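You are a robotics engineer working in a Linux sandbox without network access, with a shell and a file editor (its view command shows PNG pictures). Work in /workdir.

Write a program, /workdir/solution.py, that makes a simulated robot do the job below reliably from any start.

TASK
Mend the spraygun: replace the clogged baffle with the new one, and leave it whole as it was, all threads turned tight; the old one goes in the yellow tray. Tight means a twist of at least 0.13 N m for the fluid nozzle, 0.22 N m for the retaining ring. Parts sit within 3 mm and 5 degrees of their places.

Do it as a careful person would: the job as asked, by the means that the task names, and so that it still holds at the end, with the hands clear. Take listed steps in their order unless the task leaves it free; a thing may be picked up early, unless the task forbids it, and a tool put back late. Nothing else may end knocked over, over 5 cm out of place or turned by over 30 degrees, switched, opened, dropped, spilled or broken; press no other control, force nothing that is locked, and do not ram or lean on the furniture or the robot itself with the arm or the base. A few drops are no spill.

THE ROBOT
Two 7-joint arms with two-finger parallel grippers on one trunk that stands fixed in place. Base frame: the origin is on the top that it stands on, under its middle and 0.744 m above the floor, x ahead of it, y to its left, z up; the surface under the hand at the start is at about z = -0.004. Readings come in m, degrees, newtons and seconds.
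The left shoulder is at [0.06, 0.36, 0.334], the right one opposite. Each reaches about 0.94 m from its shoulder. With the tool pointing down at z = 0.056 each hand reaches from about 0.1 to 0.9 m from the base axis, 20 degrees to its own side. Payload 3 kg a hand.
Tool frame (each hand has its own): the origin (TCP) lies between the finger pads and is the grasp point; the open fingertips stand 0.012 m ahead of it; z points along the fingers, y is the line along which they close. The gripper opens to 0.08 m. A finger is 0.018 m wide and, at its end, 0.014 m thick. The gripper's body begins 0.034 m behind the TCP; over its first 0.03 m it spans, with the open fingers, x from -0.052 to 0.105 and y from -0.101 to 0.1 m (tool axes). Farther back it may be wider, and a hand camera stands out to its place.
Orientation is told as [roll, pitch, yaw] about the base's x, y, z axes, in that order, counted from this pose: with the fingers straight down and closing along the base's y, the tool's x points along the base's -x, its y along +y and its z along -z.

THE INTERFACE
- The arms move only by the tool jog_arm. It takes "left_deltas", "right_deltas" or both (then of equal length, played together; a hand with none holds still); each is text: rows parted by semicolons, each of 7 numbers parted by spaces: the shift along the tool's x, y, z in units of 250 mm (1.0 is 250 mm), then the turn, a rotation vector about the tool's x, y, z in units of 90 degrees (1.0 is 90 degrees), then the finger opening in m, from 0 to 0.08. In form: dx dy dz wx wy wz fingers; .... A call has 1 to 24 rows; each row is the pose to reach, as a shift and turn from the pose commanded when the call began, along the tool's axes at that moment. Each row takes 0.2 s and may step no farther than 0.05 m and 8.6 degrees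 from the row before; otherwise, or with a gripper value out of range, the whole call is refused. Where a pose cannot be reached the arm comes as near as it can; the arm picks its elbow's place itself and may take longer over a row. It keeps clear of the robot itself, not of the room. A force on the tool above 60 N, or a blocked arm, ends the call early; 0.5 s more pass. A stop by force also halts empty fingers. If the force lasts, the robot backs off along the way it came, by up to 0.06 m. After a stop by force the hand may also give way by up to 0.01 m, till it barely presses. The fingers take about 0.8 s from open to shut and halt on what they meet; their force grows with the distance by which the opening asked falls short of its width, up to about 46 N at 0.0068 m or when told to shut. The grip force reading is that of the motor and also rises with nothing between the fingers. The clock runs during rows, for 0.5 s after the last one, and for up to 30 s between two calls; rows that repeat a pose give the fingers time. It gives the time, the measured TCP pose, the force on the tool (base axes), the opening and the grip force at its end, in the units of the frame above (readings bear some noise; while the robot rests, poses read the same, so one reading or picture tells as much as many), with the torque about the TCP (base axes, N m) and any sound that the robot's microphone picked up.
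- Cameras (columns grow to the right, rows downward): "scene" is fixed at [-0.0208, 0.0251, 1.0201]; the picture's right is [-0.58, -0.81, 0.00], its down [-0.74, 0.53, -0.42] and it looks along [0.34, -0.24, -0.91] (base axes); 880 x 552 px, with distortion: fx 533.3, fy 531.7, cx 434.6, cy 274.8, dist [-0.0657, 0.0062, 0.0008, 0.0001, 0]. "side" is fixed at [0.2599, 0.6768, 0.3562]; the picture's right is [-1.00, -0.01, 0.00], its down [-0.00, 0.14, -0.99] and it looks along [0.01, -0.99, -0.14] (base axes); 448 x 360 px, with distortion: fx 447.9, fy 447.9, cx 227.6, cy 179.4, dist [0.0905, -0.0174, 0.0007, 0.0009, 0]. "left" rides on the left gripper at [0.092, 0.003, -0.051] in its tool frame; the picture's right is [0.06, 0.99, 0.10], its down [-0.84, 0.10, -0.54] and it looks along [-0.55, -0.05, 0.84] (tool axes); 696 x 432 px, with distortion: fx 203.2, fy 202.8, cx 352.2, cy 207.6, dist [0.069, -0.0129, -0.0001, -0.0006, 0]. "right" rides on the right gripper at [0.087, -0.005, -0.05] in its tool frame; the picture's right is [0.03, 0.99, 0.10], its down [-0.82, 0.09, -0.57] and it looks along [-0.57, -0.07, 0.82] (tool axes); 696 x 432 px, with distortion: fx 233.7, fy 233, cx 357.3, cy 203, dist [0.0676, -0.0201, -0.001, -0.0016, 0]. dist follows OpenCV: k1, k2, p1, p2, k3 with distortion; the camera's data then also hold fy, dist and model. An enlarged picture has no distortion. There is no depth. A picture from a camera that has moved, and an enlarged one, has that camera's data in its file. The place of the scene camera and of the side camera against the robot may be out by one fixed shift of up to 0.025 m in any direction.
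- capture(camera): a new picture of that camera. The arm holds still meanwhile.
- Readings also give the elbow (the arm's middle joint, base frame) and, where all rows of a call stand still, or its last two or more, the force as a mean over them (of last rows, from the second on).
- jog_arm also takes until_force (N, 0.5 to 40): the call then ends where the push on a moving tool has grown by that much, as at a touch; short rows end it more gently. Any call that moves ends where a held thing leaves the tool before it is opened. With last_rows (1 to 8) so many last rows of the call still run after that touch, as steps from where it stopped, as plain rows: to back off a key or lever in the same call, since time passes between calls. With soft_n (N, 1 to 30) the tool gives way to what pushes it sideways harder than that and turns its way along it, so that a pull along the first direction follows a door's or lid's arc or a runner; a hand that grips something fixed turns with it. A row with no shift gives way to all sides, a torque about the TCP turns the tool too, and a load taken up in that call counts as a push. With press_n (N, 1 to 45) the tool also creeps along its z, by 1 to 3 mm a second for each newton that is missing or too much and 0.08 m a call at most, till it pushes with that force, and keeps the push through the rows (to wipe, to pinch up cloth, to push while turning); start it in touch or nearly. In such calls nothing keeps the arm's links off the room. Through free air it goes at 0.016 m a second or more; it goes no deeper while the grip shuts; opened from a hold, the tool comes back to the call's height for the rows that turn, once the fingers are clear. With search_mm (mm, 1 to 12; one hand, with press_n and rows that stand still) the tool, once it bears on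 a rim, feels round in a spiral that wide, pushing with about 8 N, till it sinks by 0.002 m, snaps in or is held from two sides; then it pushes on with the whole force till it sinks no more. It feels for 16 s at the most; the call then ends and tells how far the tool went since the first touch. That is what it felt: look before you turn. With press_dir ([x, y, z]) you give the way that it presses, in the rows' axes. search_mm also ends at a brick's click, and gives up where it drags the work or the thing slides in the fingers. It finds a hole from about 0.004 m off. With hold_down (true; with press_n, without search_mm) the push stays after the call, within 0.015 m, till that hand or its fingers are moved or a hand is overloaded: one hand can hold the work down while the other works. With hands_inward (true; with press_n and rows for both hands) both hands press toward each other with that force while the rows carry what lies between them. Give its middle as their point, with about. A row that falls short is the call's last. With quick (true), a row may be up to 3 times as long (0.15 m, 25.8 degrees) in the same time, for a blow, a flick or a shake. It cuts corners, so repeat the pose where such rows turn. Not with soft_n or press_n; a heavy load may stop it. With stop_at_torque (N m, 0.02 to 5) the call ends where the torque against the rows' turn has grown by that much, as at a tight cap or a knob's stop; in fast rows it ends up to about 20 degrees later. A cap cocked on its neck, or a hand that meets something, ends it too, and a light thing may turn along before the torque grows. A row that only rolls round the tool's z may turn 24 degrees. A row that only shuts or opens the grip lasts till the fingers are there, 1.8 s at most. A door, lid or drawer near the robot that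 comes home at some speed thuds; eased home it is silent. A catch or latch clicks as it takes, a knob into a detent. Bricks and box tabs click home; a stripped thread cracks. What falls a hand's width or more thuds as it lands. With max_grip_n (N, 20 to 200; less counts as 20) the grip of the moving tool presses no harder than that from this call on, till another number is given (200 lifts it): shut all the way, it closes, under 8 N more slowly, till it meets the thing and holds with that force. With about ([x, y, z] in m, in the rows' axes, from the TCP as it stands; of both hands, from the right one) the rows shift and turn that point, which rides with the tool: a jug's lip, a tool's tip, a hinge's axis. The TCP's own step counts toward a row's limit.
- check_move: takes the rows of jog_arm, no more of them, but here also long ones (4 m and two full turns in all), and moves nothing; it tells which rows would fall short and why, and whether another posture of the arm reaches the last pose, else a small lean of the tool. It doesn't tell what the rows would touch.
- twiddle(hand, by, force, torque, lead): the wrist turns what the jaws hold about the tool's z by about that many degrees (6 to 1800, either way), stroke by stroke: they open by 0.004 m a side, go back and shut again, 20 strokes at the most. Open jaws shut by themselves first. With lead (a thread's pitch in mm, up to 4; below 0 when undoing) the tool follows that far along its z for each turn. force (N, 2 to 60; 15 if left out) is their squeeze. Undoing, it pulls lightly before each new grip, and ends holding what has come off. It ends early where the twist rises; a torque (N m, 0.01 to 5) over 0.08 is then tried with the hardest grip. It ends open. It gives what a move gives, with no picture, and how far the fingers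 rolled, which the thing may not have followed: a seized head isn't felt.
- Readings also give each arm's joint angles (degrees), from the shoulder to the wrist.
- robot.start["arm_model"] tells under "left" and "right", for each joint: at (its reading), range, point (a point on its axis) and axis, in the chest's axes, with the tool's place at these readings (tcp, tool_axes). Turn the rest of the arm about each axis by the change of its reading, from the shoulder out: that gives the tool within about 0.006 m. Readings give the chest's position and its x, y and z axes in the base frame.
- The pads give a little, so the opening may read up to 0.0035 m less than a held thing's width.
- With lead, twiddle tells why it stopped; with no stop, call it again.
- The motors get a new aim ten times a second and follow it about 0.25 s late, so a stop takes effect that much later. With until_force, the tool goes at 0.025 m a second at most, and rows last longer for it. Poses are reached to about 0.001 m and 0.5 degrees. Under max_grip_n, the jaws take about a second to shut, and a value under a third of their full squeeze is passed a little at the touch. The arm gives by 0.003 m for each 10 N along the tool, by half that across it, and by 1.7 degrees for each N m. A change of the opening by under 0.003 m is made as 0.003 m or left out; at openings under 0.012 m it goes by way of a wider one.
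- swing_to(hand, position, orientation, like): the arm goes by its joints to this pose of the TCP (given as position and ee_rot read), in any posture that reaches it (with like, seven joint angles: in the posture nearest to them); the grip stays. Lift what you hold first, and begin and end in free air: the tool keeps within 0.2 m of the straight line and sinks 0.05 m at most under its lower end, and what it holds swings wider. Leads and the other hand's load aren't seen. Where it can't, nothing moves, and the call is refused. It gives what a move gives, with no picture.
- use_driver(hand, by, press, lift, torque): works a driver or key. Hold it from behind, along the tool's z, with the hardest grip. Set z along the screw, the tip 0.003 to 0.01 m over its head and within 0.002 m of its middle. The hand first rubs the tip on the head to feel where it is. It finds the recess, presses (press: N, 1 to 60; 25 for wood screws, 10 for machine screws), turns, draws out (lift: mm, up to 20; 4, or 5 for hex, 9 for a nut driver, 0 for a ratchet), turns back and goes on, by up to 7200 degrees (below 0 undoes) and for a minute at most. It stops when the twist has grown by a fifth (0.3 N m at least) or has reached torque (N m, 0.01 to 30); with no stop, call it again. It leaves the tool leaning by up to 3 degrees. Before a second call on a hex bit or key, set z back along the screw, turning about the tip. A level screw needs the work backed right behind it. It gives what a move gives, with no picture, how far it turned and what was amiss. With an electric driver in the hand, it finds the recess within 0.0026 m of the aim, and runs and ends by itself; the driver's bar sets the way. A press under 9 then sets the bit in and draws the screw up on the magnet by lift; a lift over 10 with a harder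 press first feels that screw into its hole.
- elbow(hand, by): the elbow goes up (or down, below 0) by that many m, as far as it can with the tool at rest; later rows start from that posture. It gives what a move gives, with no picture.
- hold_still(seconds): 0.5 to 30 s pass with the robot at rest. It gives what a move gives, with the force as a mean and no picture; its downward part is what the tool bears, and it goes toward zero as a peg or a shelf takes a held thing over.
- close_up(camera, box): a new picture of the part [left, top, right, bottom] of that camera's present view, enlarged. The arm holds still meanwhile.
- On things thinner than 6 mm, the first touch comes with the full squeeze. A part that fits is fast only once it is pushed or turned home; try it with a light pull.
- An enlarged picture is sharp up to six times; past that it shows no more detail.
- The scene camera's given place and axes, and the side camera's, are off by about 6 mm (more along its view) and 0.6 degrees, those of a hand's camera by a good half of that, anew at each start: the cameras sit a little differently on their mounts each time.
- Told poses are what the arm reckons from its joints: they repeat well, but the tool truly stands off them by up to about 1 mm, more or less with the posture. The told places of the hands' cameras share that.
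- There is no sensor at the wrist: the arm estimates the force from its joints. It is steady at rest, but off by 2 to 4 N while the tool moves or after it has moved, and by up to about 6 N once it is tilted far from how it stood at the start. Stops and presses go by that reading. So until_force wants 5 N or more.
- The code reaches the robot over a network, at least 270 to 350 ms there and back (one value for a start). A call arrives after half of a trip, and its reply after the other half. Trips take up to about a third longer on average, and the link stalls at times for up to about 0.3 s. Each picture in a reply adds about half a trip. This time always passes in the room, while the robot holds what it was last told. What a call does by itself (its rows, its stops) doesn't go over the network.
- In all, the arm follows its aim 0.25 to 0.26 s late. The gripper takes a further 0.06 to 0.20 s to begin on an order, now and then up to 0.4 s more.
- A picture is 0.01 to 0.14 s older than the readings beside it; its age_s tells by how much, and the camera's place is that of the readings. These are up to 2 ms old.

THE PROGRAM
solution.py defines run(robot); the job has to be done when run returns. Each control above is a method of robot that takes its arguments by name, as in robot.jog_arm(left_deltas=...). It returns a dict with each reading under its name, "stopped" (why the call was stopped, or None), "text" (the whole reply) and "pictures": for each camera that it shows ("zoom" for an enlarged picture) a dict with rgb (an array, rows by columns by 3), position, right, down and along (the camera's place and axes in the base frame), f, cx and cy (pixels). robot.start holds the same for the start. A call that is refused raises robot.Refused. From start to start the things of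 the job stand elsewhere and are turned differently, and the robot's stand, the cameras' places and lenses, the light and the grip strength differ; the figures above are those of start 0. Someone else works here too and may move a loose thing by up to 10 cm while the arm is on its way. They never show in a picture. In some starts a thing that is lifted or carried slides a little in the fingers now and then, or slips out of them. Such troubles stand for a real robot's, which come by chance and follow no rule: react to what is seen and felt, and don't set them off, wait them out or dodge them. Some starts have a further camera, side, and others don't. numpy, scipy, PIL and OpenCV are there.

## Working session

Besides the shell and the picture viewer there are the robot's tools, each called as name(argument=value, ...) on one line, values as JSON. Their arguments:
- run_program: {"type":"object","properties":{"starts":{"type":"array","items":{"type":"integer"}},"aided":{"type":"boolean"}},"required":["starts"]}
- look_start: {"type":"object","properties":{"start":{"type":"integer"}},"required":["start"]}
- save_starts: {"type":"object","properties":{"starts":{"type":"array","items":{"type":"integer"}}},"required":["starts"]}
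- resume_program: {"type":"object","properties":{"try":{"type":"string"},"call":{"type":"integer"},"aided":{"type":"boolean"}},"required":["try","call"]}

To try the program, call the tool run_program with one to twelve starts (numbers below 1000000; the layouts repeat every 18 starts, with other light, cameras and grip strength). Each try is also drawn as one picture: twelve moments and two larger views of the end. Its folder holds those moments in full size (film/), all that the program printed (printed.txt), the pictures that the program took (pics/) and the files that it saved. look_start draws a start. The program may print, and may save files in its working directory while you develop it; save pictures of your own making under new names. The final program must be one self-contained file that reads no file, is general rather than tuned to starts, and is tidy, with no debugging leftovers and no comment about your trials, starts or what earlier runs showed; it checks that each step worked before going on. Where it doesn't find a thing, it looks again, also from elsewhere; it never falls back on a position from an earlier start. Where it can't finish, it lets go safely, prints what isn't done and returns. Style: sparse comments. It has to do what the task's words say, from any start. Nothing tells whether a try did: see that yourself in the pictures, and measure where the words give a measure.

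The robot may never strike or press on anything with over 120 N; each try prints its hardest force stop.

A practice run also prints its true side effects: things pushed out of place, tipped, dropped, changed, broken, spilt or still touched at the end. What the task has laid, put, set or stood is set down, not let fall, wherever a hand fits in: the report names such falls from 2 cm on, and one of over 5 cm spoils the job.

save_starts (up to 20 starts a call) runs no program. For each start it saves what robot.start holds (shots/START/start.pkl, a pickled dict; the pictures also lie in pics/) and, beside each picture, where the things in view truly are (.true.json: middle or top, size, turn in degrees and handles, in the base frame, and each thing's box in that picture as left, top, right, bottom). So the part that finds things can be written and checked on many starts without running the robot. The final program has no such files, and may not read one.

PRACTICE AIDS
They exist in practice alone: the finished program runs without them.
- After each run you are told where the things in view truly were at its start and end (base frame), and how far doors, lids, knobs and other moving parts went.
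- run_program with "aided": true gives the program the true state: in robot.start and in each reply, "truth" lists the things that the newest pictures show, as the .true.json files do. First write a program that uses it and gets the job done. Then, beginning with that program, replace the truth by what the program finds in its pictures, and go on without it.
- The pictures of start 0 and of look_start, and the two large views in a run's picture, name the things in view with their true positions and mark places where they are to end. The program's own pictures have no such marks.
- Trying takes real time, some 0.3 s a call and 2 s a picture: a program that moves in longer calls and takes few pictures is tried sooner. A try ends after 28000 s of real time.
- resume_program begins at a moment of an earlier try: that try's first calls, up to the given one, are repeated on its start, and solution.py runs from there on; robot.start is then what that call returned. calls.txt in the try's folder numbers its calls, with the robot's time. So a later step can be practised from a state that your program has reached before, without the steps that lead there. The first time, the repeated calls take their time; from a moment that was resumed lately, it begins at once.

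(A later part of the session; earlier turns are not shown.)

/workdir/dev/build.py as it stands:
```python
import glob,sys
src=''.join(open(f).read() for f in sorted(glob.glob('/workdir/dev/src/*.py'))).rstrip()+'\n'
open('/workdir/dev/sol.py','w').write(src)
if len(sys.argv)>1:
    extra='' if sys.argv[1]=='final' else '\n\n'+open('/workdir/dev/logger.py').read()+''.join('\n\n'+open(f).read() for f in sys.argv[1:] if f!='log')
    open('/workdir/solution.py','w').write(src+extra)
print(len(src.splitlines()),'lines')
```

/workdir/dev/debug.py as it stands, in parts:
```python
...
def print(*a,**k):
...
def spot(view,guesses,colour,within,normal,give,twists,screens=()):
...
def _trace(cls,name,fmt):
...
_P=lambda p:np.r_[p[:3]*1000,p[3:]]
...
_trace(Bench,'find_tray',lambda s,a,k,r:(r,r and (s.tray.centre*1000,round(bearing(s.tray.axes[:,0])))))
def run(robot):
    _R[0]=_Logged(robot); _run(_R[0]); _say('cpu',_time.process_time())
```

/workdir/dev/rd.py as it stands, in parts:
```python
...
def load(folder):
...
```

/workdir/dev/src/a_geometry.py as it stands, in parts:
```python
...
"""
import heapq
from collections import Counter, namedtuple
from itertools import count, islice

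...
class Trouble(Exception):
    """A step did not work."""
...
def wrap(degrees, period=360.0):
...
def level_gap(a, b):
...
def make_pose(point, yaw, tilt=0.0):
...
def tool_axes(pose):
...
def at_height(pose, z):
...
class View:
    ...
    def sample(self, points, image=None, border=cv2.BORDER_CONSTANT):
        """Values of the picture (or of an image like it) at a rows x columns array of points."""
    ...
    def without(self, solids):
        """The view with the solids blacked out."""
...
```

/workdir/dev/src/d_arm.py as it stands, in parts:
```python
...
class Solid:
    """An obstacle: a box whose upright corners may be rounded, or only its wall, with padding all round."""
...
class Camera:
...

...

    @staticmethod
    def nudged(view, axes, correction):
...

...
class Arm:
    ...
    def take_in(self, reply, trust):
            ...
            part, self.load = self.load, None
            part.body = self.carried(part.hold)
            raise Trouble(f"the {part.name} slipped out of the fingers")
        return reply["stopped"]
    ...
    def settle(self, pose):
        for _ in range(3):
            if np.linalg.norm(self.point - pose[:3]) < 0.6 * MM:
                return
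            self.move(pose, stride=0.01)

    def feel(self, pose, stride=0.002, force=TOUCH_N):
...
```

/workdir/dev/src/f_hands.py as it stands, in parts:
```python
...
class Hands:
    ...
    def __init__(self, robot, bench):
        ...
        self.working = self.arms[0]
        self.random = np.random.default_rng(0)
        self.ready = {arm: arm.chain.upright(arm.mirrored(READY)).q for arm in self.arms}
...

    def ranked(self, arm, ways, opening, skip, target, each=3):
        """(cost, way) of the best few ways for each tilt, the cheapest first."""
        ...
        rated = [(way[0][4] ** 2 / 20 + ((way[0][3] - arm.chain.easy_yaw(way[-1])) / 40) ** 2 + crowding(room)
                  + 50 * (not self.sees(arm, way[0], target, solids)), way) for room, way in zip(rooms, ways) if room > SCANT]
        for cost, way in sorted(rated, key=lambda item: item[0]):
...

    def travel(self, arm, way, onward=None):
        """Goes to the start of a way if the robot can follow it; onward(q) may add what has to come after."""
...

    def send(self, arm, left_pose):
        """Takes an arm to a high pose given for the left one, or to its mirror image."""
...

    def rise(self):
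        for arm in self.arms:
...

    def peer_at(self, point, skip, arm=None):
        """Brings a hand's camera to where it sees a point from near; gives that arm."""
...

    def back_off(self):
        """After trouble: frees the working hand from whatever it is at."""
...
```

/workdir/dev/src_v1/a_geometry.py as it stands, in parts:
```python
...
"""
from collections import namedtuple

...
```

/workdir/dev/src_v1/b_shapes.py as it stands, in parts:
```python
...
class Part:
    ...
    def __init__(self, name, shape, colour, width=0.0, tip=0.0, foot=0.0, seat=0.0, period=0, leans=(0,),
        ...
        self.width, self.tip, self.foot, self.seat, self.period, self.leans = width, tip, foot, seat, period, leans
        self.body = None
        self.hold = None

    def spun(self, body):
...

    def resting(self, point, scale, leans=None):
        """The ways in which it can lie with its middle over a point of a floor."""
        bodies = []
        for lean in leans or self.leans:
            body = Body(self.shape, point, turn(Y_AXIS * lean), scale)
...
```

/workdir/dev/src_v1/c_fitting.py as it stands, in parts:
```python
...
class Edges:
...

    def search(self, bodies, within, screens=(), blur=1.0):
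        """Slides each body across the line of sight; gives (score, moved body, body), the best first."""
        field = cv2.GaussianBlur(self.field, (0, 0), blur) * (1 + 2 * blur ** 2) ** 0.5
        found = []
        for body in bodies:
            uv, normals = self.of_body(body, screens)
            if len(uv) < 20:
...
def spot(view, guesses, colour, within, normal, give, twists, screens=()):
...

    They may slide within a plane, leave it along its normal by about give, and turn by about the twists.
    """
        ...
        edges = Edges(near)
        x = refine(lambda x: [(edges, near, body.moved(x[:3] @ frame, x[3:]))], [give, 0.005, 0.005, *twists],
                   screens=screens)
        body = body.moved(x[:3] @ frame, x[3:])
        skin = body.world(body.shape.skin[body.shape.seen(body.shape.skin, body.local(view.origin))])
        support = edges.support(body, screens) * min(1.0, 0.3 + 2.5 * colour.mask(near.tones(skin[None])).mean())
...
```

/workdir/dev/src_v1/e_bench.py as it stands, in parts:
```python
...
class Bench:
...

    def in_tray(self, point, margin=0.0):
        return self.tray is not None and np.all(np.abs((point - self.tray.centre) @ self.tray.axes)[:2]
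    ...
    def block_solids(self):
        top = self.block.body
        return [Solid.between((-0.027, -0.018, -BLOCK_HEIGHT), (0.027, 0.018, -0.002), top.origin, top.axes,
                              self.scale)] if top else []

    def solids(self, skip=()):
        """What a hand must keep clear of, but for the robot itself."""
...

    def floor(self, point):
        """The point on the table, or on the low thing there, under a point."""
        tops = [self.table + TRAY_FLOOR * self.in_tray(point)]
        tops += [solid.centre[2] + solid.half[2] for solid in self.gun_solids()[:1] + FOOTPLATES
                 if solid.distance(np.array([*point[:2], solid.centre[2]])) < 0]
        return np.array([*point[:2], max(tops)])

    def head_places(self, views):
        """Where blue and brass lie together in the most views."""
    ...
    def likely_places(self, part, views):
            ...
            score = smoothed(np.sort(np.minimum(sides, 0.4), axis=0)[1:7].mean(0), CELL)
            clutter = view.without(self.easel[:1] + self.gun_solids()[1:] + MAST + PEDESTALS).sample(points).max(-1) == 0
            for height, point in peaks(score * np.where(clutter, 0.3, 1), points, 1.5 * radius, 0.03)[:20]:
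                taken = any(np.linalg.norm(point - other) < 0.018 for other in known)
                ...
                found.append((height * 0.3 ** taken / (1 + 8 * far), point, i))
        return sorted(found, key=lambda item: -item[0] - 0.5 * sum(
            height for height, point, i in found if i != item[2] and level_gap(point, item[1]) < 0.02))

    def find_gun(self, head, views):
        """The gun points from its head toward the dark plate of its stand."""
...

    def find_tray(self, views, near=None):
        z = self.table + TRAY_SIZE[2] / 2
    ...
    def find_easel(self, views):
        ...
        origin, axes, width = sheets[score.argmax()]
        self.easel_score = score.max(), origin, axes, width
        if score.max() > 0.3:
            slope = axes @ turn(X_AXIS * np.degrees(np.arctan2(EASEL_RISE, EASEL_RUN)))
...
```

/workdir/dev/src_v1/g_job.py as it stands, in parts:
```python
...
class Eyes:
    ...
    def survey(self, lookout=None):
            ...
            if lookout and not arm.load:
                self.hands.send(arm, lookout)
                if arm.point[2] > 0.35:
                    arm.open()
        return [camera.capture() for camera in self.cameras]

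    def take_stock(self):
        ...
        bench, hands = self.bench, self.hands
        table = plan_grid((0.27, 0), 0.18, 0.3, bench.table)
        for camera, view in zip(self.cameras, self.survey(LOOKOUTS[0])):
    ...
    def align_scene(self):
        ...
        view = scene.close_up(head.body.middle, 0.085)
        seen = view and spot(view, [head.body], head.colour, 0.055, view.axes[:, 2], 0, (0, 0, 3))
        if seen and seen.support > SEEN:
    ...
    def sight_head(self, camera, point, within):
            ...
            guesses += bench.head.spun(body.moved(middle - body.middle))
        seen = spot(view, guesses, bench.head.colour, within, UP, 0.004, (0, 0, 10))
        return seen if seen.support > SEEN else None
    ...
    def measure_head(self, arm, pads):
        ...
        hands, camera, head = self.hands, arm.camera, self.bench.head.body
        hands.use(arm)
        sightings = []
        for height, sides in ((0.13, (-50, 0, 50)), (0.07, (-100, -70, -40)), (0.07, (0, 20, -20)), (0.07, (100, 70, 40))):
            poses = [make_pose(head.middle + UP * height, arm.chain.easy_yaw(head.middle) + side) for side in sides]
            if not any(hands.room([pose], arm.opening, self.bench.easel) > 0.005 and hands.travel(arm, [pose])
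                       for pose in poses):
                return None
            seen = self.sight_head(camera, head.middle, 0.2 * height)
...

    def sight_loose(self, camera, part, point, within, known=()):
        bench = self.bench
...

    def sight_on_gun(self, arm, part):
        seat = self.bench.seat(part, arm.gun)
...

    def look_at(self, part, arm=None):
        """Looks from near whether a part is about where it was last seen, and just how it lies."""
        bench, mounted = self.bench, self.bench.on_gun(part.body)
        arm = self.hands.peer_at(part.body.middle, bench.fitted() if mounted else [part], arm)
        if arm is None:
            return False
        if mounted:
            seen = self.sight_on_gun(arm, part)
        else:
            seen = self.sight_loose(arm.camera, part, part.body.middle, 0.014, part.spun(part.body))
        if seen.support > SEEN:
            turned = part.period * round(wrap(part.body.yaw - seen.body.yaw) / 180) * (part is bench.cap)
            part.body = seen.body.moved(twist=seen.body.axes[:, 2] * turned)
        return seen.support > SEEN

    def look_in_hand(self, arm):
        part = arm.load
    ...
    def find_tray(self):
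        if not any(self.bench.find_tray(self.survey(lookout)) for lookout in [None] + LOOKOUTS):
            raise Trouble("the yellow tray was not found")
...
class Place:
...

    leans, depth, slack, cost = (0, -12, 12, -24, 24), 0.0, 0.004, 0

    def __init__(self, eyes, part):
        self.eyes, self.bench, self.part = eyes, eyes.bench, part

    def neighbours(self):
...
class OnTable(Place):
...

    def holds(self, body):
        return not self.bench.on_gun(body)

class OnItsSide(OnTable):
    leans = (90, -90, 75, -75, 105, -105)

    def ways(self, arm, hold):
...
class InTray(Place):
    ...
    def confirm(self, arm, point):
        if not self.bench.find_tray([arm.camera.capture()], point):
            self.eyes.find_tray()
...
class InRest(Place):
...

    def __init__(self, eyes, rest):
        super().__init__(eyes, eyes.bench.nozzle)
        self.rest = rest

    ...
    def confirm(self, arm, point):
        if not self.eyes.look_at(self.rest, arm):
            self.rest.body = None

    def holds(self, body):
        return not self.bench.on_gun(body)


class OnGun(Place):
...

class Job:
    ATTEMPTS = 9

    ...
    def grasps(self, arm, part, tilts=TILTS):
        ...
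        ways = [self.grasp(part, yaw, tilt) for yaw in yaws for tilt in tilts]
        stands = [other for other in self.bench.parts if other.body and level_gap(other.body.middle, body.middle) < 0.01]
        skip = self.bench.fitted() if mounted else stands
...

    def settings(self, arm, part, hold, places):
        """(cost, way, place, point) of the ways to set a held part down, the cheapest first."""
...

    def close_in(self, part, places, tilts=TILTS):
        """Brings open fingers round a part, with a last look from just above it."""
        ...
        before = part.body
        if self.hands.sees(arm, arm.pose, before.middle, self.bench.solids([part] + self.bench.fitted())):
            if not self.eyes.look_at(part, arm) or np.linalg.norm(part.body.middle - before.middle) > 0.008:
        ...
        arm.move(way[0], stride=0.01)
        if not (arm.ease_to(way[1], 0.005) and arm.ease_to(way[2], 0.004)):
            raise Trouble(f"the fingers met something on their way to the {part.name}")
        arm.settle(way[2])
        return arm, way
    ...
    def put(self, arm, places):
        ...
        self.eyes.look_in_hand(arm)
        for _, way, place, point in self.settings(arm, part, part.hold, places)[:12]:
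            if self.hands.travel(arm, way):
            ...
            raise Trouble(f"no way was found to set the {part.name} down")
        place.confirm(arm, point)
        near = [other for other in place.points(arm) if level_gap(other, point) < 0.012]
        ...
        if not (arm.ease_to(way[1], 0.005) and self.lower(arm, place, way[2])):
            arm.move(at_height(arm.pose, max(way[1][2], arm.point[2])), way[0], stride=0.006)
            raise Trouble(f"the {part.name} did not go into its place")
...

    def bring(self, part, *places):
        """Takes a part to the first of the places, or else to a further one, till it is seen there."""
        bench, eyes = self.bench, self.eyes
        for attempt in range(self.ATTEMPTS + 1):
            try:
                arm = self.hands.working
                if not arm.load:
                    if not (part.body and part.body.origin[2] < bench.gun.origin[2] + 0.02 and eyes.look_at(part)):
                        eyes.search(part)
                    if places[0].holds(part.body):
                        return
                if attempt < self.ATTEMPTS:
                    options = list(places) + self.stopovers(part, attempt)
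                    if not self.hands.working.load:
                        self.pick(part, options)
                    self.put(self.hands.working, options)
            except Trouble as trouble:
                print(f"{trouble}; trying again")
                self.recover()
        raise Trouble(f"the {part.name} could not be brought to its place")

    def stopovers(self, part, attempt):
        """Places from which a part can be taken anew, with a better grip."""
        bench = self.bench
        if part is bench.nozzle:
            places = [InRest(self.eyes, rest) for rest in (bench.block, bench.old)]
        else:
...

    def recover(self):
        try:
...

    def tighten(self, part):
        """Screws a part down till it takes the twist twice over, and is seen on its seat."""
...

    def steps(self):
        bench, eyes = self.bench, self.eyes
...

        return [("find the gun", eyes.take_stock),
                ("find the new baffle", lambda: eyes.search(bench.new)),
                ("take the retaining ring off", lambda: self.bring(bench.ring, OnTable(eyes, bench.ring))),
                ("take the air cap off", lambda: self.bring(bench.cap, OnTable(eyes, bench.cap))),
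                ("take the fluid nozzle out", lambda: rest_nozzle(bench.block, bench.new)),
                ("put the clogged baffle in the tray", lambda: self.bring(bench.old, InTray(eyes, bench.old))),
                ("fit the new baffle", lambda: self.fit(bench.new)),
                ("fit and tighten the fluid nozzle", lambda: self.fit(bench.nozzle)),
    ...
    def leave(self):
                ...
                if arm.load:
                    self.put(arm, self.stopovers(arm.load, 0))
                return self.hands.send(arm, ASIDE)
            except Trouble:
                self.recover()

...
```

View /workdir/pics/m.jpg

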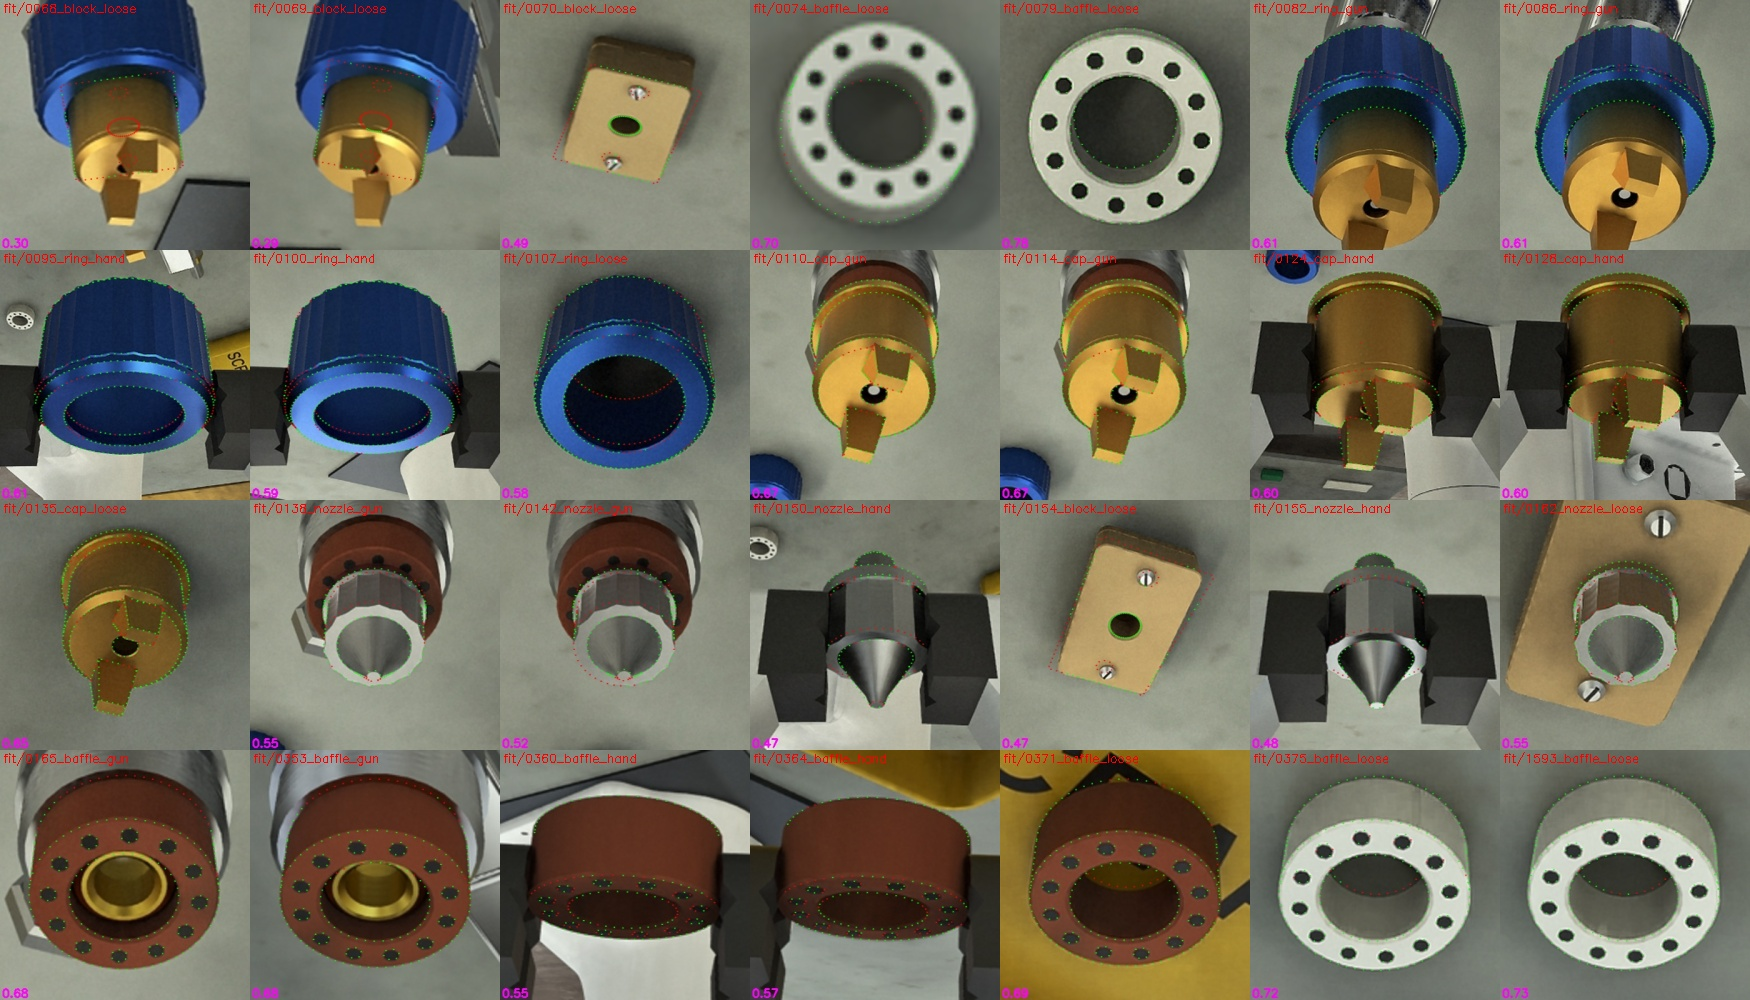

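```bash
cd /workdir && cat > dev/ed.py <<'E'
class F:
    def __init__(s,n):
        import glob; s.p=glob.glob('/workdir/dev/src/%s_*.py'%n)[0]; s.s=open(s.p).read()
    def __enter__(s): return s
    def __exit__(s,t,*a):
        if t is None: open(s.p,'w').write(s.s)
    def rep(s,a,b):
        assert s.s.count(a)==1,(s.s.count(a),a); s.s=s.s.replace(a,b)
    def sub(s,a,b,new):
        assert s.s.count(a)==1,(s.s.count(a),a); i=s.s.index(a); j=s.s.index(b,i+1); s.s=s.s[:i]+new+s.s[j:]
E
cd dev && python3 - <<'E'
from ed import F
with F('a') as f:
    f.rep('from collections import Counter, namedtuple','from collections import namedtuple')
with F('c') as f:
    f.sub('        x = refine(lambda x: [(edges, near','        skin = body','''
        def adjusted(x, rough=body):
            return rough.moved(x[:3] @ frame, x[3:6] + x[6] * rough.axes[:, 2])

        body = adjusted(refine(lambda x: [(edges, near, adjusted(x))], [give, 0.005, 0.005, *twists, 10], screens=screens))
''')
    f.rep('and turn by about the twists.','turn by about the twists, and spin.')
with F('d') as f:
    f.rep('''            part.body = self.carried(part.hold)
''','''            part.body, part.fallen = self.carried(part.hold), True
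''')
with F('b') as f:
    f.rep('''        self.body = None
        self.hold = None
''','''        self.body = self.hold = None
        self.fallen = False
''')
    f.rep('def resting(self, point, scale, leans=None):','def resting(self, point, scale):')
    f.rep('for lean in leans or self.leans:','for lean in self.leans:')
with F('e') as f:
    f.rep('''for solid in self.gun_solids()[:1] + FOOTPLATES
''','''for solid in self.gun_solids()[:1] + self.block_solids() + FOOTPLATES
''')
    f.rep('(0.027, 0.018, -0.002)','(0.027, 0.018, -0.001)')
    f.rep('''    def head_places(self''','''    def lies(self, part, point):
        """The ways in which a part can rest at about a point."""
        if part is self.block:
            return part.resting(np.array([*point[:2], self.table + BLOCK_HEIGHT * self.scale]), self.scale)
        bodies = part.resting(self.floor(point), self.scale)
        for rest in (self.block, self.new, self.old):
            if part is self.nozzle and rest.body and level_gap(rest.body.origin, point) < 0.03:
                bodies.append(Body(part.shape, rest.body.on_axis(rest.shape.high - part.foot), scale=self.scale))
        return [body for body in bodies if not self.on_gun(body)]

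    def head_places(self''')
    f.rep('''            clutter = view.without(self.easel[:1] + self.gun_solids()[1:] + MAST + PEDESTALS).sample(points).max(-1) == 0
''','''            clutter = view.without(tall).sample(points).max(-1) == 0
''')
    f.rep('''        found = []
        for i, view in enumerate(views):
            plan, coloured''','''        tall = self.easel[:1] + self.gun_solids()[1:] + self.posts(self.fitted()) + MAST + PEDESTALS
        found = []
        for i, view in enumerate(views):
            plan, coloured''')
    f.sub('    def solids(self, skip','    def floor','''    def posts(self, parts):
        return [Solid.post(part.body.on_axis(part.shape.low), (part.shape.radius - 1) * self.scale * MM,
                           (part.shape.high - part.shape.low - 2) * self.scale * MM, part.body.axes)
                for part in parts if part.body]

    def solids(self, skip=()):
        """What a hand must keep clear of, but for the robot itself."""
        return ((self.gun_solids() if self.gun else []) + self.block_solids() + self.easel + [self.tray] * bool(self.tray)
                + self.posts(part for part in self.parts if part not in skip))

''')
    f.sub('        return sorted(found, key=lambda item: -item[0] - 0.5','    def find_gun','''        return sorted(((height + 0.5 * sum(other[0] for other in found if other[2] != i and level_gap(other[1], point) < 0.02),
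                        point, i) for height, point, i in found), key=lambda item: -item[0])

''')
    f.rep('        self.easel_score = score.max(), origin, axes, width\n','')
with F('f') as f:
    f.rep('''        self.random = np''','''        self.failures = []
        self.random = np''')
    f.rep('''    def ranked(self''','''    def doubt(self, arm, pose):
        """What it costs to be near a pose that has let the arm down before."""
        offsets = [(pose - failed) / [0.03, 0.03, 0.05, 40, 20] for other, failed in self.failures if other is arm]
        return sum(20 * np.exp(-offset[:3] @ offset[:3]) + 60 * np.exp(-offset @ offset) for offset in offsets)

    def ranked(self''')
    f.rep('''                  + 50 * (not self.sees(arm, way[0], target, solids)), way) for room, way in zip(rooms, ways) if room > SCANT]''',
'''                  + 50 * (not self.sees(arm, way[0], target, solids)) + self.doubt(arm, way[-1]), way)
                 for room, way in zip(rooms, ways) if room > SCANT]''')
    f.sub('    def travel(self','    def send','''    def travel(self, arm, way, onward=None, part=None, hold=None):
        """Goes to the start of a way if the robot can follow it, and can then carry the part along the way onward."""
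        self.use(arm)
        failing = way
        routes = self.routes(arm, arm.read("joint angles"), arm.pose, way, arm.width, arm.load, arm.load and arm.load.hold)
        for route, q in islice(routes, 2):
            if arm.can_follow(route + way[1:]):
                failing = onward
                if not onward or any(arm.can_follow(route + more + onward[1:]) for more, _ in
                                     islice(self.routes(arm, q, way[0], onward, part.width * MM, part, hold), 2)):
                    arm.move(*route, stride=0.025 if arm.load else 0.04)
                    return True
        self.failures.append((arm, failing[-1]))
        return False

''')
    f.sub('    def peer_at','    def back_off','''    def viewpoint(self, point, solids, arms):
        options = [(np.inf, None, None)]
        for back in (0.07, 0.13, 0.19):
            for arm in sorted(arms, key=lambda other: other is not self.working):
                extra = 300 * (back - 0.07) + self.switching(arm)
                if all(option[0] > extra for option in options):
                    ways = [way_to(make_pose(point, yaw, tilt), 0, back)[:1] for yaw in YAWS for tilt in (0, -20, 25)]
                    ways = [way for way in ways if self.sees(arm, way[0], point, solids)]
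                    options += [(cost + extra, arm, way) for cost, way in self.ranked(arm, ways, arm.width, (), point, 1)]
        return min(options, key=lambda option: option[0])[1:]

    def peer_at(self, point, skip, arms):
        """Brings the camera of one of the arms to where it sees a point from near; gives that arm."""
        solids = self.bench.solids(skip)
        for arm in arms:
            if self.sees(arm, arm.pose, point, solids):
                return arm
        for _ in range(5):
            arm, way = self.viewpoint(point, solids, arms)
            if arm is None or self.travel(arm, way):
                return arm
        return None

''')
    f.rep('''    def rise(self):''','''    def switching(self, arm):
        return 35 * (arm is not self.working and self.working.point[2] < HIGH)

    def rise(self):''')
with F('g') as f:
    f.rep('''                self.hands.send(arm, lookout)
                if arm.point[2] > 0.35:
                    arm.open()
''','''                self.hands.send(arm, lookout)
                arm.open()
''')
    f.rep('''        table = plan_grid((0.27''','''        hands.rise()
        table = plan_grid((0.27''')
    f.rep('''            if not any(hands.room([pose], arm.opening, self.bench.easel) > 0.005 and hands.travel(arm, [pose])
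                       for pose in poses):
''','''            if not any(hands.ranked(arm, [[pose]], arm.width, (), head.middle) and hands.travel(arm, [pose])
                       for pose in poses):
''')
    f.rep('''        hands.use(arm)
        sightings = []''','''        sightings = []''')
    f.rep('head.colour, 0.055, view.axes[:, 2], 0, (0, 0, 3))','head.colour, 0.055, view.axes[:, 2], 0, (0, 0, 0))')
    f.rep('within, UP, 0.004, (0, 0, 10))','within, UP, 0.004, (0, 0, 0))')
    f.sub('    def sight_loose','    def sight_on_gun','''    def sight_loose(self, camera, part, point, within):
        view = camera.close_up(point, part.shape.radius * MM + 0.014 + within)
        return view and spot(view, self.bench.lies(part, point), part.colour, within, UP, 0.3 * MM, (1, 1, 8),
                             self.screens(part))

''')
    f.sub('    def look_at','    def look_in_hand','''    def look_at(self, part, arm=None):
        """Looks from near whether a part is about where it was last seen, and just how it lies."""
        bench, hands = self.bench, self.hands
        arm = hands.peer_at(part.body.middle, bench.stacked(part), [arm] if arm else hands.arms)
        if arm is None:
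            return False
        if bench.on_gun(part.body):
            seen = self.sight_on_gun(arm, part)
        else:
            seen = self.sight_loose(arm.camera, part, part.body.middle, 0.014)
        if seen.support > SEEN:
            part.body = seen.body
        return seen.support > SEEN

''')
    f.sub('    def search(self','    def find_tray','''    def locate(self, part):
        """Looks for a part where it should be, or under where it fell, and then all over."""
        bench, last = self.bench, part.body
        guesses = [last] * bool(last)
        if part.fallen:
            guesses = [bench.seat(part)] * int(level_gap(last.middle, bench.gun.origin) < 0.03)
            last = last.moved(UP * (bench.floor(last.middle)[2] - last.bottom))
            guesses, part.fallen = guesses + [last], False
        for part.body in guesses:
            if self.look_at(part):
                return
        tried = []
        for lookout in LOOKOUTS:
            views = self.survey(lookout)
            bench.find_tray(views)
            places = sorted(bench.likely_places(part, views), key=lambda place: -place[0] * 0.6 ** sum(
                level_gap(place[1], point) < 0.02 for _, point, _ in tried))[:8]
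            if self.find_among(part, places) and self.look_at(part):
                return
            tried, part.body = tried + places, last
        raise Trouble(f"the {part.name} was not found")

''')
    f.sub('''        if not self.bench.find_tray([arm.camera.capture()], point):''','    def holds','''        bench, tray = self.bench, self.bench.tray
        if not bench.find_tray([arm.camera.capture()], point) or level_gap(bench.tray.centre, tray.centre) > 0.02:
            self.eyes.find_tray()
        else:
            bench.tray = tray

''')
    f.rep('for lookout in [None] + LOOKOUTS):','for lookout in LOOKOUTS):')
    f.rep('''class OnItsSide(OnTable):
    leans = (90, -90, 75, -75, 105, -105)
''','''class Elsewhere(OnTable):
    def __init__(self, eyes, part):
        super().__init__(eyes, part)
        self.origin = part.body.origin

    def holds(self, body):
        return level_gap(body.origin, self.origin) > 0.03


class OnItsSide(OnTable):
    leans = (90, -90, 75, -75, 105, -105)
''')
    f.rep('''    leans, depth, slack, cost = (0, -12, 12, -24, 24), 0.0, 0.004, 0

    def __init__(self, eyes, part):
        self.eyes, self.bench, self.part = eyes, eyes.bench, part
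''','''    leans, depth, slack = (0, -12, 12, -24, 24), 0.0, 0.004

    def __init__(self, eyes, part, cost=0):
        self.eyes, self.bench, self.part, self.cost = eyes, eyes.bench, part, cost
''')
    f.rep('''    def __init__(self, eyes, rest):
        super().__init__(eyes, eyes.bench.nozzle)
''','''    def __init__(self, eyes, rest, cost=0):
        super().__init__(eyes, eyes.bench.nozzle, cost)
''')
    f.rep('''        if not self.eyes.look_at(self.rest, arm):
            self.rest.body = None

    def holds(self, body):
        return not self.bench.on_gun(body)
''','''        if not self.eyes.look_at(self.rest, arm):
            self.rest.body = None

    def holds(self, body):
        bench = self.bench
        return not bench.on_gun(body) and (self.rest is bench.new or bench.new not in bench.stacked(self.part))
''')
    f.sub('        stands = [other','    @staticmethod','''        if mounted and not arm.gun:
            return []
        return self.hands.ranked(arm, ways, self.opening(part), self.bench.stacked(part), body.middle)

''')
    f.sub('    def settings(self','    def close_in','''    def setting(self, arm, hold, place):
        """The cheapest way to set a held part down at a place."""
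        best = Setting(np.inf, None, place, None)
        skip = [place.part] + place.neighbours()
        for rank, (point, ways) in enumerate(place.ways(arm, hold)):
            for cost, way in self.hands.ranked(arm, ways, self.opening(place.part), skip, point, 1):
                cost += place.cost + 15 * rank + 4 * abs(wrap(way[0][4] - upright_tilt(hold), 90))
                if cost < best.cost:
                    best = Setting(cost, way, place, point)
        return best

    def plan(self, part, places, tilts):
        """The cheapest arm and grip from which the part can be set down at one of the places, or None."""
        best, lowest, known = None, np.inf, {}
        grasps = [(cost + self.hands.switching(arm), arm, way)
                  for arm in self.hands.arms for cost, way in self.grasps(arm, part, tilts)]
        for cost, arm, way in sorted(grasps, key=lambda grasp: grasp[0]):
            hold = self.hold_at(part.body, way[-1][:3], tool_axes(way[-1]))
            if not places:
                return arm, way
            for place in places:
                key = arm, place, round(upright_tilt(hold) / 4), place.yaws(hold, 0)[0]
                if cost + place.cost < lowest:
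                    known[key] = known.get(key) or self.setting(arm, hold, place)
                    if cost + known[key].cost < lowest:
                        lowest, best = cost + known[key].cost, (arm, way, known[key].way, part, hold)
        return best

    def reach_for(self, part, places, tilts):
        for _ in range(8):
            plan = self.plan(part, places, tilts)
            if plan is None:
                break
            arm, way = plan[:2]
            arm.open(min(arm.opening, self.opening(part)))
            if self.hands.travel(*plan):
                return arm, way
        raise Trouble(f"no way was found to take the {part.name}")

    def carry(self, arm, places):
        for _ in range(8):
            best = Setting(np.inf, None, None, None)
            for place in places:
                if place.cost < best.cost:
                    best = min(best, self.setting(arm, arm.load.hold, place), key=lambda setting: setting.cost)
            if best.way is None:
                break
            if self.hands.travel(arm, best.way):
                return best
        raise Trouble(f"no way was found to set the {arm.load.name} down")

''')
    f.rep('''        if not (arm.ease_to(way[1], 0.005) and arm.ease_to(way[2], 0.004)):
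''','''        if not (arm.ease_to(way[1], 0.005) and arm.ease_to(way[2], 0.004)):
            self.hands.failures.append((arm, way[2]))
''')
    f.rep('self.bench.solids([part] + self.bench.fitted())):','self.bench.solids(self.bench.stacked(part))):')
    f.sub('        for _, way, place, point in self.settings','        place.confirm','''        _, way, place, point = self.carry(arm, places)
''')
    f.rep('''            arm.move(at_height(arm.pose, max(way[1][2]''','''            self.hands.failures.append((arm, way[2]))
            arm.move(at_height(arm.pose, max(way[1][2]''')
    f.sub('    def bring(self','    def recover','''    def bring(self, part, *places):
        """Takes a part to one of the places, by way of others if need be, till it is seen there."""
        hands, stopovers, tries = self.hands, self.stopovers(part), 0
        for attempts_left in range(self.ATTEMPTS, -1, -1):
            try:
                if not hands.working.load:
                    self.eyes.locate(part)
                    if any(place.holds(part.body) for place in places):
                        return
                    if not attempts_left:
                        break
                    tries = 0
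                    self.pick(part, [*places, *stopovers])
                tries += 1
                self.put(hands.working, [*places, *stopovers] if tries % 3 else stopovers)
            except Trouble as trouble:
                self.recover(trouble)
        raise Trouble(f"the {part.name} could not be brought to its place")

    def stopovers(self, part):
        """Places from which a part can be taken anew, with a better grip."""
        bench, eyes = self.bench, self.eyes
        rests = [InRest(eyes, rest, 300) for rest in (bench.block, bench.old)]
        return (rests if part is bench.nozzle else [OnTable(eyes, part, 200)]) + [OnItsSide(eyes, part, 600)]

''')
    f.sub('    def recover(self','    def tighten','''    def recover(self, trouble):
        print(f"{trouble}; trying again")
        try:
            self.hands.back_off()
        except Trouble as further:
            print(further)

''')
    f.sub('''                print(f"{trouble}; trying again")
                self.recover()''','        raise Trouble','''                self.recover(trouble)
''')
    f.sub('    def steps(self','        return [("find the gun"','''    def take_nozzle_out(self):
        """The nozzle waits in its rest or, where no hand gets at that, in the new baffle."""
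        bench, eyes = self.bench, self.eyes
        rests = [InRest(eyes, bench.block), InRest(eyes, bench.new, 150)]
        if not self.plan(bench.nozzle, rests, (0,)):
            self.bring(bench.new, Elsewhere(eyes, bench.new))
        self.bring(bench.nozzle, *rests)

    def fit_baffle(self):
        bench = self.bench
        if bench.new in bench.stacked(bench.nozzle):
            self.bring(bench.nozzle, InRest(self.eyes, bench.old))
        self.fit(bench.new)

    def steps(self):
        bench, eyes = self.bench, self.eyes
''')
    f.rep('lambda: eyes.search(bench.new)','lambda: eyes.locate(bench.new)')
    f.rep('lambda: rest_nozzle(bench.block, bench.new)','self.take_nozzle_out')
    f.rep('lambda: self.fit(bench.new))','self.fit_baffle)')
    f.rep('self.stopovers(arm.load, 0))','self.stopovers(arm.load))')
    f.rep('''            except Trouble:
                self.recover()''','''            except Trouble as trouble:
                self.recover(trouble)''')
    f.rep('''class Job:
''','''Setting = namedtuple("Setting", "cost way place point")


class Job:
''')
with F('e') as f:
    f.rep('''    def in_tray(self''','''    def stacked(self, part):
        """A part, and those that stand on it or under it."""
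        return [other for other in self.parts if other.body and level_gap(other.body.middle, part.body.middle) < 0.014
                and self.on_gun(other.body) == self.on_gun(part.body)]

    def in_tray(self''')
with F('d') as f:
    f.rep('''        for _ in range(3):
            self.stand()
            if abs(self.width - self.opening) < 0.0035:
                return
''','''        for _ in range(3):
            if abs(self.width - self.opening) < 0.0032:
                return
            self.stand()
''')
with F('a') as f:
    f.rep('import heapq\n','')
    f.rep('import count, islice','import islice')
s=open('debug.py').read()
s=s.replace("def run(robot):","""_trace(Hands,'travel',lambda s,a,k,r:None if r else ('FAILED',a[0].side,_P(s.failures[-1][1]),_R[0].last['text'][:200] if 'short' in _R[0].last['text'] else 'model'))
_trace(Arm,'can_follow',lambda s,a,k,r:None if r else (s.side,_P(a[0][-1]),len(a[0]),_R[0].last['text'].split('(',1)[-1][:80]))
_trace(Job,'carry',lambda s,a,k,r:(type(r.place).__name__,round(r.cost),_P(r.way[-1])))
def run(robot):""")
open('debug.py','w').write(s)
E
cd .. && python3 dev/build.py dev/debug.py && python3 -c "
import sys; sys.path.insert(0,'dev'); import sol"
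```

```text
1933 lines
```

run_program(starts=[39], aided=true)

```text
start 39: the program ran to its end; ended at 1066 s after 373 calls; force stops 0; side effects: none; picture: runs/025_start39/film.png
truly, at the start (base frame, m): baffle middle [0.077, -0.154, 0.003], turned 100.0 degrees; air cap middle [0.258, 0.016, 0.162], turned -92.0 degrees; retaining ring middle [0.258, 0.016, 0.141], turned -92.0 degrees; yellow tray top [0.257, -0.326, 0.002], turned -84.0 degrees; leaflet middle [0.534, -0.023, 0.121], turned -106.0 degrees
truly, at the end (base frame, m): baffle middle [0.258, 0.016, 0.141], turned 111.0 degrees; air cap middle [0.258, 0.016, 0.162], turned 88.0 degrees; fluid nozzle middle [0.258, 0.016, 0.152], turned -117.0 degrees; retaining ring middle [0.258, 0.016, 0.141], turned -163.0 degrees; clogged baffle middle [0.255, -0.327, 0.007], turned -108.0 degrees; yellow tray top [0.257, -0.326, 0.002], turned -84.0 degrees
done: find the gun
done: find the new baffle
done: take the retaining ring off
the air cap slipped out of the fingers; trying again
done: take the air cap off
done: take the fluid nozzle out
done: put the clogged baffle in the tray
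done: fit the new baffle
done: fit and tighten the fluid nozzle
done: fit the air cap
done: fit and tighten the retaining ring
```

```bash
cd /workdir; d=$(ls -d runs/* | tail -1); grep -v "sight_head\|find_tray\|TOUCH" $d/debug.txt | cut -c1-190 | sed 's/ s 1.0[0-9]* rng/ rng/' | tail -n 75
```

```text
[196] sight_loose baffle sup 0.69 o [  76.7 -153.8   -0.7] d [-0.5 -0.   0.2] lean 0.5 yaw -5.2 rng 0.19 n 27 t 0.4
[196] travel FAILED left [  76.5 -152.8   15.6 -255.    20. ] model
[199] reach_for new baffle left [  76.5 -154.2   14.7 -120.    10. ] [ 68.1  25.8  21.1 125.4 -22.3  41.2 -13.9] t 2.1
[200] sight_loose baffle sup 0.78 o [  76.8 -154.3   -0.9] d [ 0.1 -0.6  0. ] lean 1.0 yaw 24.8 rng 0.15 n 27 t 0.4
[204] shut left w 24.0 23.2 [  76.5 -155.1   15.1]
[206] look_in_hand baffle sup 0.56 o [-3.3 -0.7 17.2] d [-1.3 -0.7  1.5] lean 9.6 yaw 35.5 rng 0.10 n 21 t 0.2
[208] carry OnGun 5 [ 258.5   16.2  155.5 -105.     9.6]
[209] look_in_hand baffle sup 0.54 o [-2.6 -0.1 16.1] d [ 0.7  0.6 -1.2] lean 9.7 yaw 35.3 rng 0.10 n 21 t 0.2
[217] lower OnGun True off [-0.4 -0.8 -1.5] [ 257.8   15.9  154.3 -105.     9.7]
[220] sight_on_gun baffle sup 0.72 o [257.9  16.  137. ] d [ 0.2 -0.1 -0.9] lean 0.5 yaw 100.0 rng 0.15 n 11 t 0.2
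[220] ## done: fit the new baffle
[223] sight_loose nozzle sup 0.51 o [372.3 174.7   4.3] d [ 15.5  -1.1 -18.3] lean 0.1 yaw 0.0 rng 0.14 n 25 t 0.3
[227] reach_for fluid nozzle left [372.3 174.6  28.3 -75.    0. ] [ 33.3   1.5  -2.6 162.6   0.1  15.9 -44.5]
[228] sight_loose nozzle sup 0.53 o [372.5 174.6   4.4] d [ 15.3  -0.  -18.3] lean 0.3 yaw -0.1 rng 0.14 n 25 t 0.3
[232] shut left w 16.5 31.6 [372.6 174.6  28.4]
[234] look_in_hand nozzle sup 0.51 o [-1.1 -0.  25.6] d [-1.3 -0.   1.6] lean -1.5 yaw 105.1 rng 0.10 n 21 t 0.2
[236] carry OnGun 0 [ 258.2   17.8  167.8 -105.    -1.5]
[237] look_in_hand nozzle sup 0.44 o [-1.4 -0.  25.5] d [-0.3 -0.  -0. ] lean 1.2 yaw 105.1 rng 0.10 n 21 t 0.2
[241] lower OnGun True off [-0.1 -0.8 -0.7] [ 258.    16.9  167.9 -105.     1.2]
[244] sight_on_gun nozzle sup 0.46 o [257.6  15.4 142. ] d [-0.1 -0.6  2.4] lean 2.4 yaw 88.1 rng 0.15 n 9 t 0.2
[246] reach_for fluid nozzle left [ 257.9   16.2  166.1 -105.     0. ] [ 51.2 -17.6   9.2 153.8   3.8  43.6 -47.7]
[247] sight_on_gun nozzle sup 0.46 o [257.7  15.3 142.1] d [ 0.  -0.7  2.6] lean 2.5 yaw 88.2 rng 0.14 n 9 t 0.2
[254] twiddle left {'by': 900, 'force': 25, 'torque': 0.22, 'lead': 1.0} (900.0, '') [257.9  15.4 163. ] w 27.6
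[255] twiddle left {'by': 900, 'force': 25, 'torque': 0.22, 'lead': 1.0} (169.0, 'the twist at the wrist rose to the torque asked for') [258.   16.  161.7] w 27.3
[256] twiddle left {'by': 90, 'force': 25, 'torque': 0.22, 'lead': 1.0} (90.0, '') [258.3  16.6 161.4] w 27.6
[257] twiddle left {'by': 900, 'force': 25, 'torque': 0.22, 'lead': 1.0} (2.0, 'the twist at the wrist rose to the torque asked for') [258.2  16.3 161.2] w 26.7
[260] sight_on_gun nozzle sup 0.42 o [257.1  15.6 139.2] d [-0.6 -0.4 -0.3] lean 2.8 yaw 88.2 rng 0.15 n 9 t 0.3
[260] ## done: fit and tighten the fluid nozzle
[263] sight_loose cap sup 0.56 o [340.1 236.8  12.8] d [-8.6 10.9 13.7] lean 94.0 yaw 36.7 rng 0.14 n 96 t 1.3
[266] reach_for air cap left [ 349.   224.1   16.  -234.7  -26. ] [  25.4    9.5    5.1  150.1  -15.5   45.8 -191. ]
[267] sight_loose cap sup 0.70 o [340.3 238.1  14.3] d [-8.5 13.7 15.2] lean 96.0 yaw 36.3 rng 0.13 n 96 t 1.2
[275] shut left w 24.0 31.9 [348.6 225.7  15.4]
[277] look_in_hand cap sup 0.61 o [-13.3  -0.1   7.7] d [-0.2 -0.1 -1.2] lean 70.2 yaw -82.8 rng 0.09 n 21 t 0.5
[278] can_follow left [498.1 306.9  19.7  15.   46.2] 5 row 4: joint 2, 7 at its end (1 is at the shoulder); short by 0.024 m and 131.0 
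[279] can_follow left [498.1 306.9  19.7  15.   46.2] 5 row 4: joint 2, 7 at its end (1 is at the shoulder); short by 0.022 m and 127.0 
[279] travel FAILED left [498.1 306.9  19.7  15.   46.2] left hand would fall short: row 4, 5, 6, 7, 8 (row 4: joint 2, 7 at its end (1 is at the shoulder); short by 0.022 m and 127.0 degree
[280] can_follow left [501.6 304.1  19.7  90.   46.2] 5 row 4: joint 2, 7 at its end (1 is at the shoulder); short by 0.017 m and 123.0 
[281] can_follow left [501.6 304.1  19.7  90.   46.2] 5 row 4: joint 2, 7 at its end (1 is at the shoulder); short by 0.017 m and 121.0 
[281] travel FAILED left [501.6 304.1  19.7  90.   46.2] left hand would fall short: row 4, 5, 6, 7, 8, 9 (row 4: joint 2, 7 at its end (1 is at the shoulder); short by 0.017 m and 121.0 deg
[282] can_follow left [372.6  48.2  19.7  75.   46.2] 5 row 4: joint 2, 7 at its end (1 is at the shoulder); short by 0.007 m and 70.0 d
[283] can_follow left [372.6  48.2  19.7  75.   46.2] 5 row 4: joint 2, 7 at its end (1 is at the shoulder); short by 0.007 m and 66.0 d
[283] travel FAILED left [372.6  48.2  19.7  75.   46.2] left hand would fall short: row 4, 5, 6, 7, 8 (row 4: joint 2, 7 at its end (1 is at the shoulder); short by 0.007 m and 66.0 degrees
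[284] can_follow left [499.  305.3  19.7  45.   46.2] 5 row 4: joint 2, 7 at its end (1 is at the shoulder); short by 0.021 m and 116.0 
[285] can_follow left [499.  305.3  19.7  45.   46.2] 5 row 4: joint 2, 7 at its end (1 is at the shoulder); short by 0.021 m and 114.0 
[285] travel FAILED left [499.  305.3  19.7  45.   46.2] left hand would fall short: row 4, 5, 6, 7, 8 (row 4: joint 2, 7 at its end (1 is at the shoulder); short by 0.021 m and 114.0 degree
[288] carry OnTable 547 [ 504.4  310.3   19.7 -135.    46.2]
[290] look_in_hand cap sup 0.69 o [-12.8   0.5   7.7] d [ 0.6  0.6 -0. ] lean 70.1 yaw -82.7 rng 0.09 n 21 t 0.5
[294] lower OnTable True off [-0.1  0.   0.5] [ 503.7  310.5   19.3 -135.    46.1]
[297] sight_loose cap sup 0.67 o [500.4 302.6  -0.4] d [-1.3 -5.2  0.5] lean 0.0 yaw 114.9 rng 0.14 n 96 t 1.1
[304] reach_for air cap right [500.2 302.1  17.9  75.  -10. ] [ 50.6  57.3   7.4  69.8  -4.   43.9 -18.3]
[305] sight_loose cap sup 0.66 o [501.3 303.   -0.4] d [0.9 0.4 0.5] lean 0.3 yaw 114.5 rng 0.14 n 96 t 1.4
[313] shut right w 24.0 30.8 [501.4 301.9  17.9]
[315] look_in_hand cap sup 0.60 o [ 2.   0.3 18.4] d [-0.1  0.3  0.2] lean -10.0 yaw 140.1 rng 0.10 n 21 t 0.6
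[317] carry OnGun 7 [257.1  14.4 167.   48.5 -10. ]
[318] look_in_hand cap sup 0.59 o [ 1.9  0.1 17.7] d [-0.1 -0.1 -0.6] lean -9.9 yaw 140.1 rng 0.10 n 21 t 0.6
[322] lower OnGun True off [ 0.1  0.5 -0.7] [257.1  14.5 166.4  48.5  -9.9]
[325] sight_on_gun cap sup 0.67 o [257.8  15.5 148.1] d [ 0.   0.  -0.5] lean 0.1 yaw 88.2 rng 0.14 n 20 t 0.6
[325] ## done: fit the air cap
[328] sight_loose ring sup 0.53 o [406.3 290.9  -0.2] d [0.2 0.1 0.8] lean 0.1 yaw -2.0 rng 0.14 n 26 t 0.6
[331] reach_for retaining ring right [406.3 290.8  23.  105.    0. ] [ 55.5  51.2   8.7  77.6  -8.8  51.7 -38.5]
[332] sight_loose ring sup 0.54 o [406.1 291.4  -0.2] d [-0.2  0.6  0.7] lean 0.5 yaw -2.3 rng 0.15 n 26 t 0.6
[340] shut right w 38.4 30.1 [405.8 291.5  23.3]
[342] look_in_hand ring sup 0.60 o [ 0.9  0.2 23.1] d [ 0.9  0.2 -0.4] lean -0.4 yaw -72.7 rng 0.10 n 21 t 0.4
[344] carry OnGun 0 [257.8  16.2 158.8 105.   -0.4]
[345] look_in_hand ring sup 0.59 o [ 0.9 -0.1 23.3] d [ 0.  -0.4  0.2] lean -0.3 yaw -72.7 rng 0.10 n 21 t 0.4
[352] lower OnGun True off [ 0.1 -0.2 -1.7] [257.4  16.2 159.  105.   -0.3]
[355] sight_on_gun ring sup 0.63 o [257.8  15.3 135. ] d [ 0.  -0.1  4. ] lean 0.4 yaw 87.3 rng 0.16 n 9 t 0.4
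[357] reach_for retaining ring right [257.8  15.5 158.2 105.    0. ] [ 49.5 -13.2  13.1 148.5   3.9  44.5 -45.7]
[358] sight_on_gun ring sup 0.63 o [257.8  15.3 135. ] d [ 0.1 -0.2  4. ] lean 0.4 yaw 87.1 rng 0.16 n 9 t 0.4
[365] twiddle right {'by': 900, 'force': 25, 'torque': 0.38, 'lead': 1.25} (900.0, '') [257.6  15.6 152.9] w 58.5
[366] twiddle right {'by': 900, 'force': 25, 'torque': 0.38, 'lead': 1.25} (109.0, 'the twist at the wrist rose to the torque asked for') [257.7  15.4 152.5] w 58.2
[367] twiddle right {'by': 90, 'force': 25, 'torque': 0.38, 'lead': 1.25} (1.0, 'the twist at the wrist rose to the torque asked for') [257.6  15.4 152.1] w 60.3
[370] sight_on_gun ring sup 0.63 o [257.5  15.6 130.9] d [-0.2  0.1 -0.1] lean 0.3 yaw 86.7 rng 0.16 n 9 t 0.4
[370] ## done: fit and tighten the retaining ring
[373] cpu 70.628438635
```

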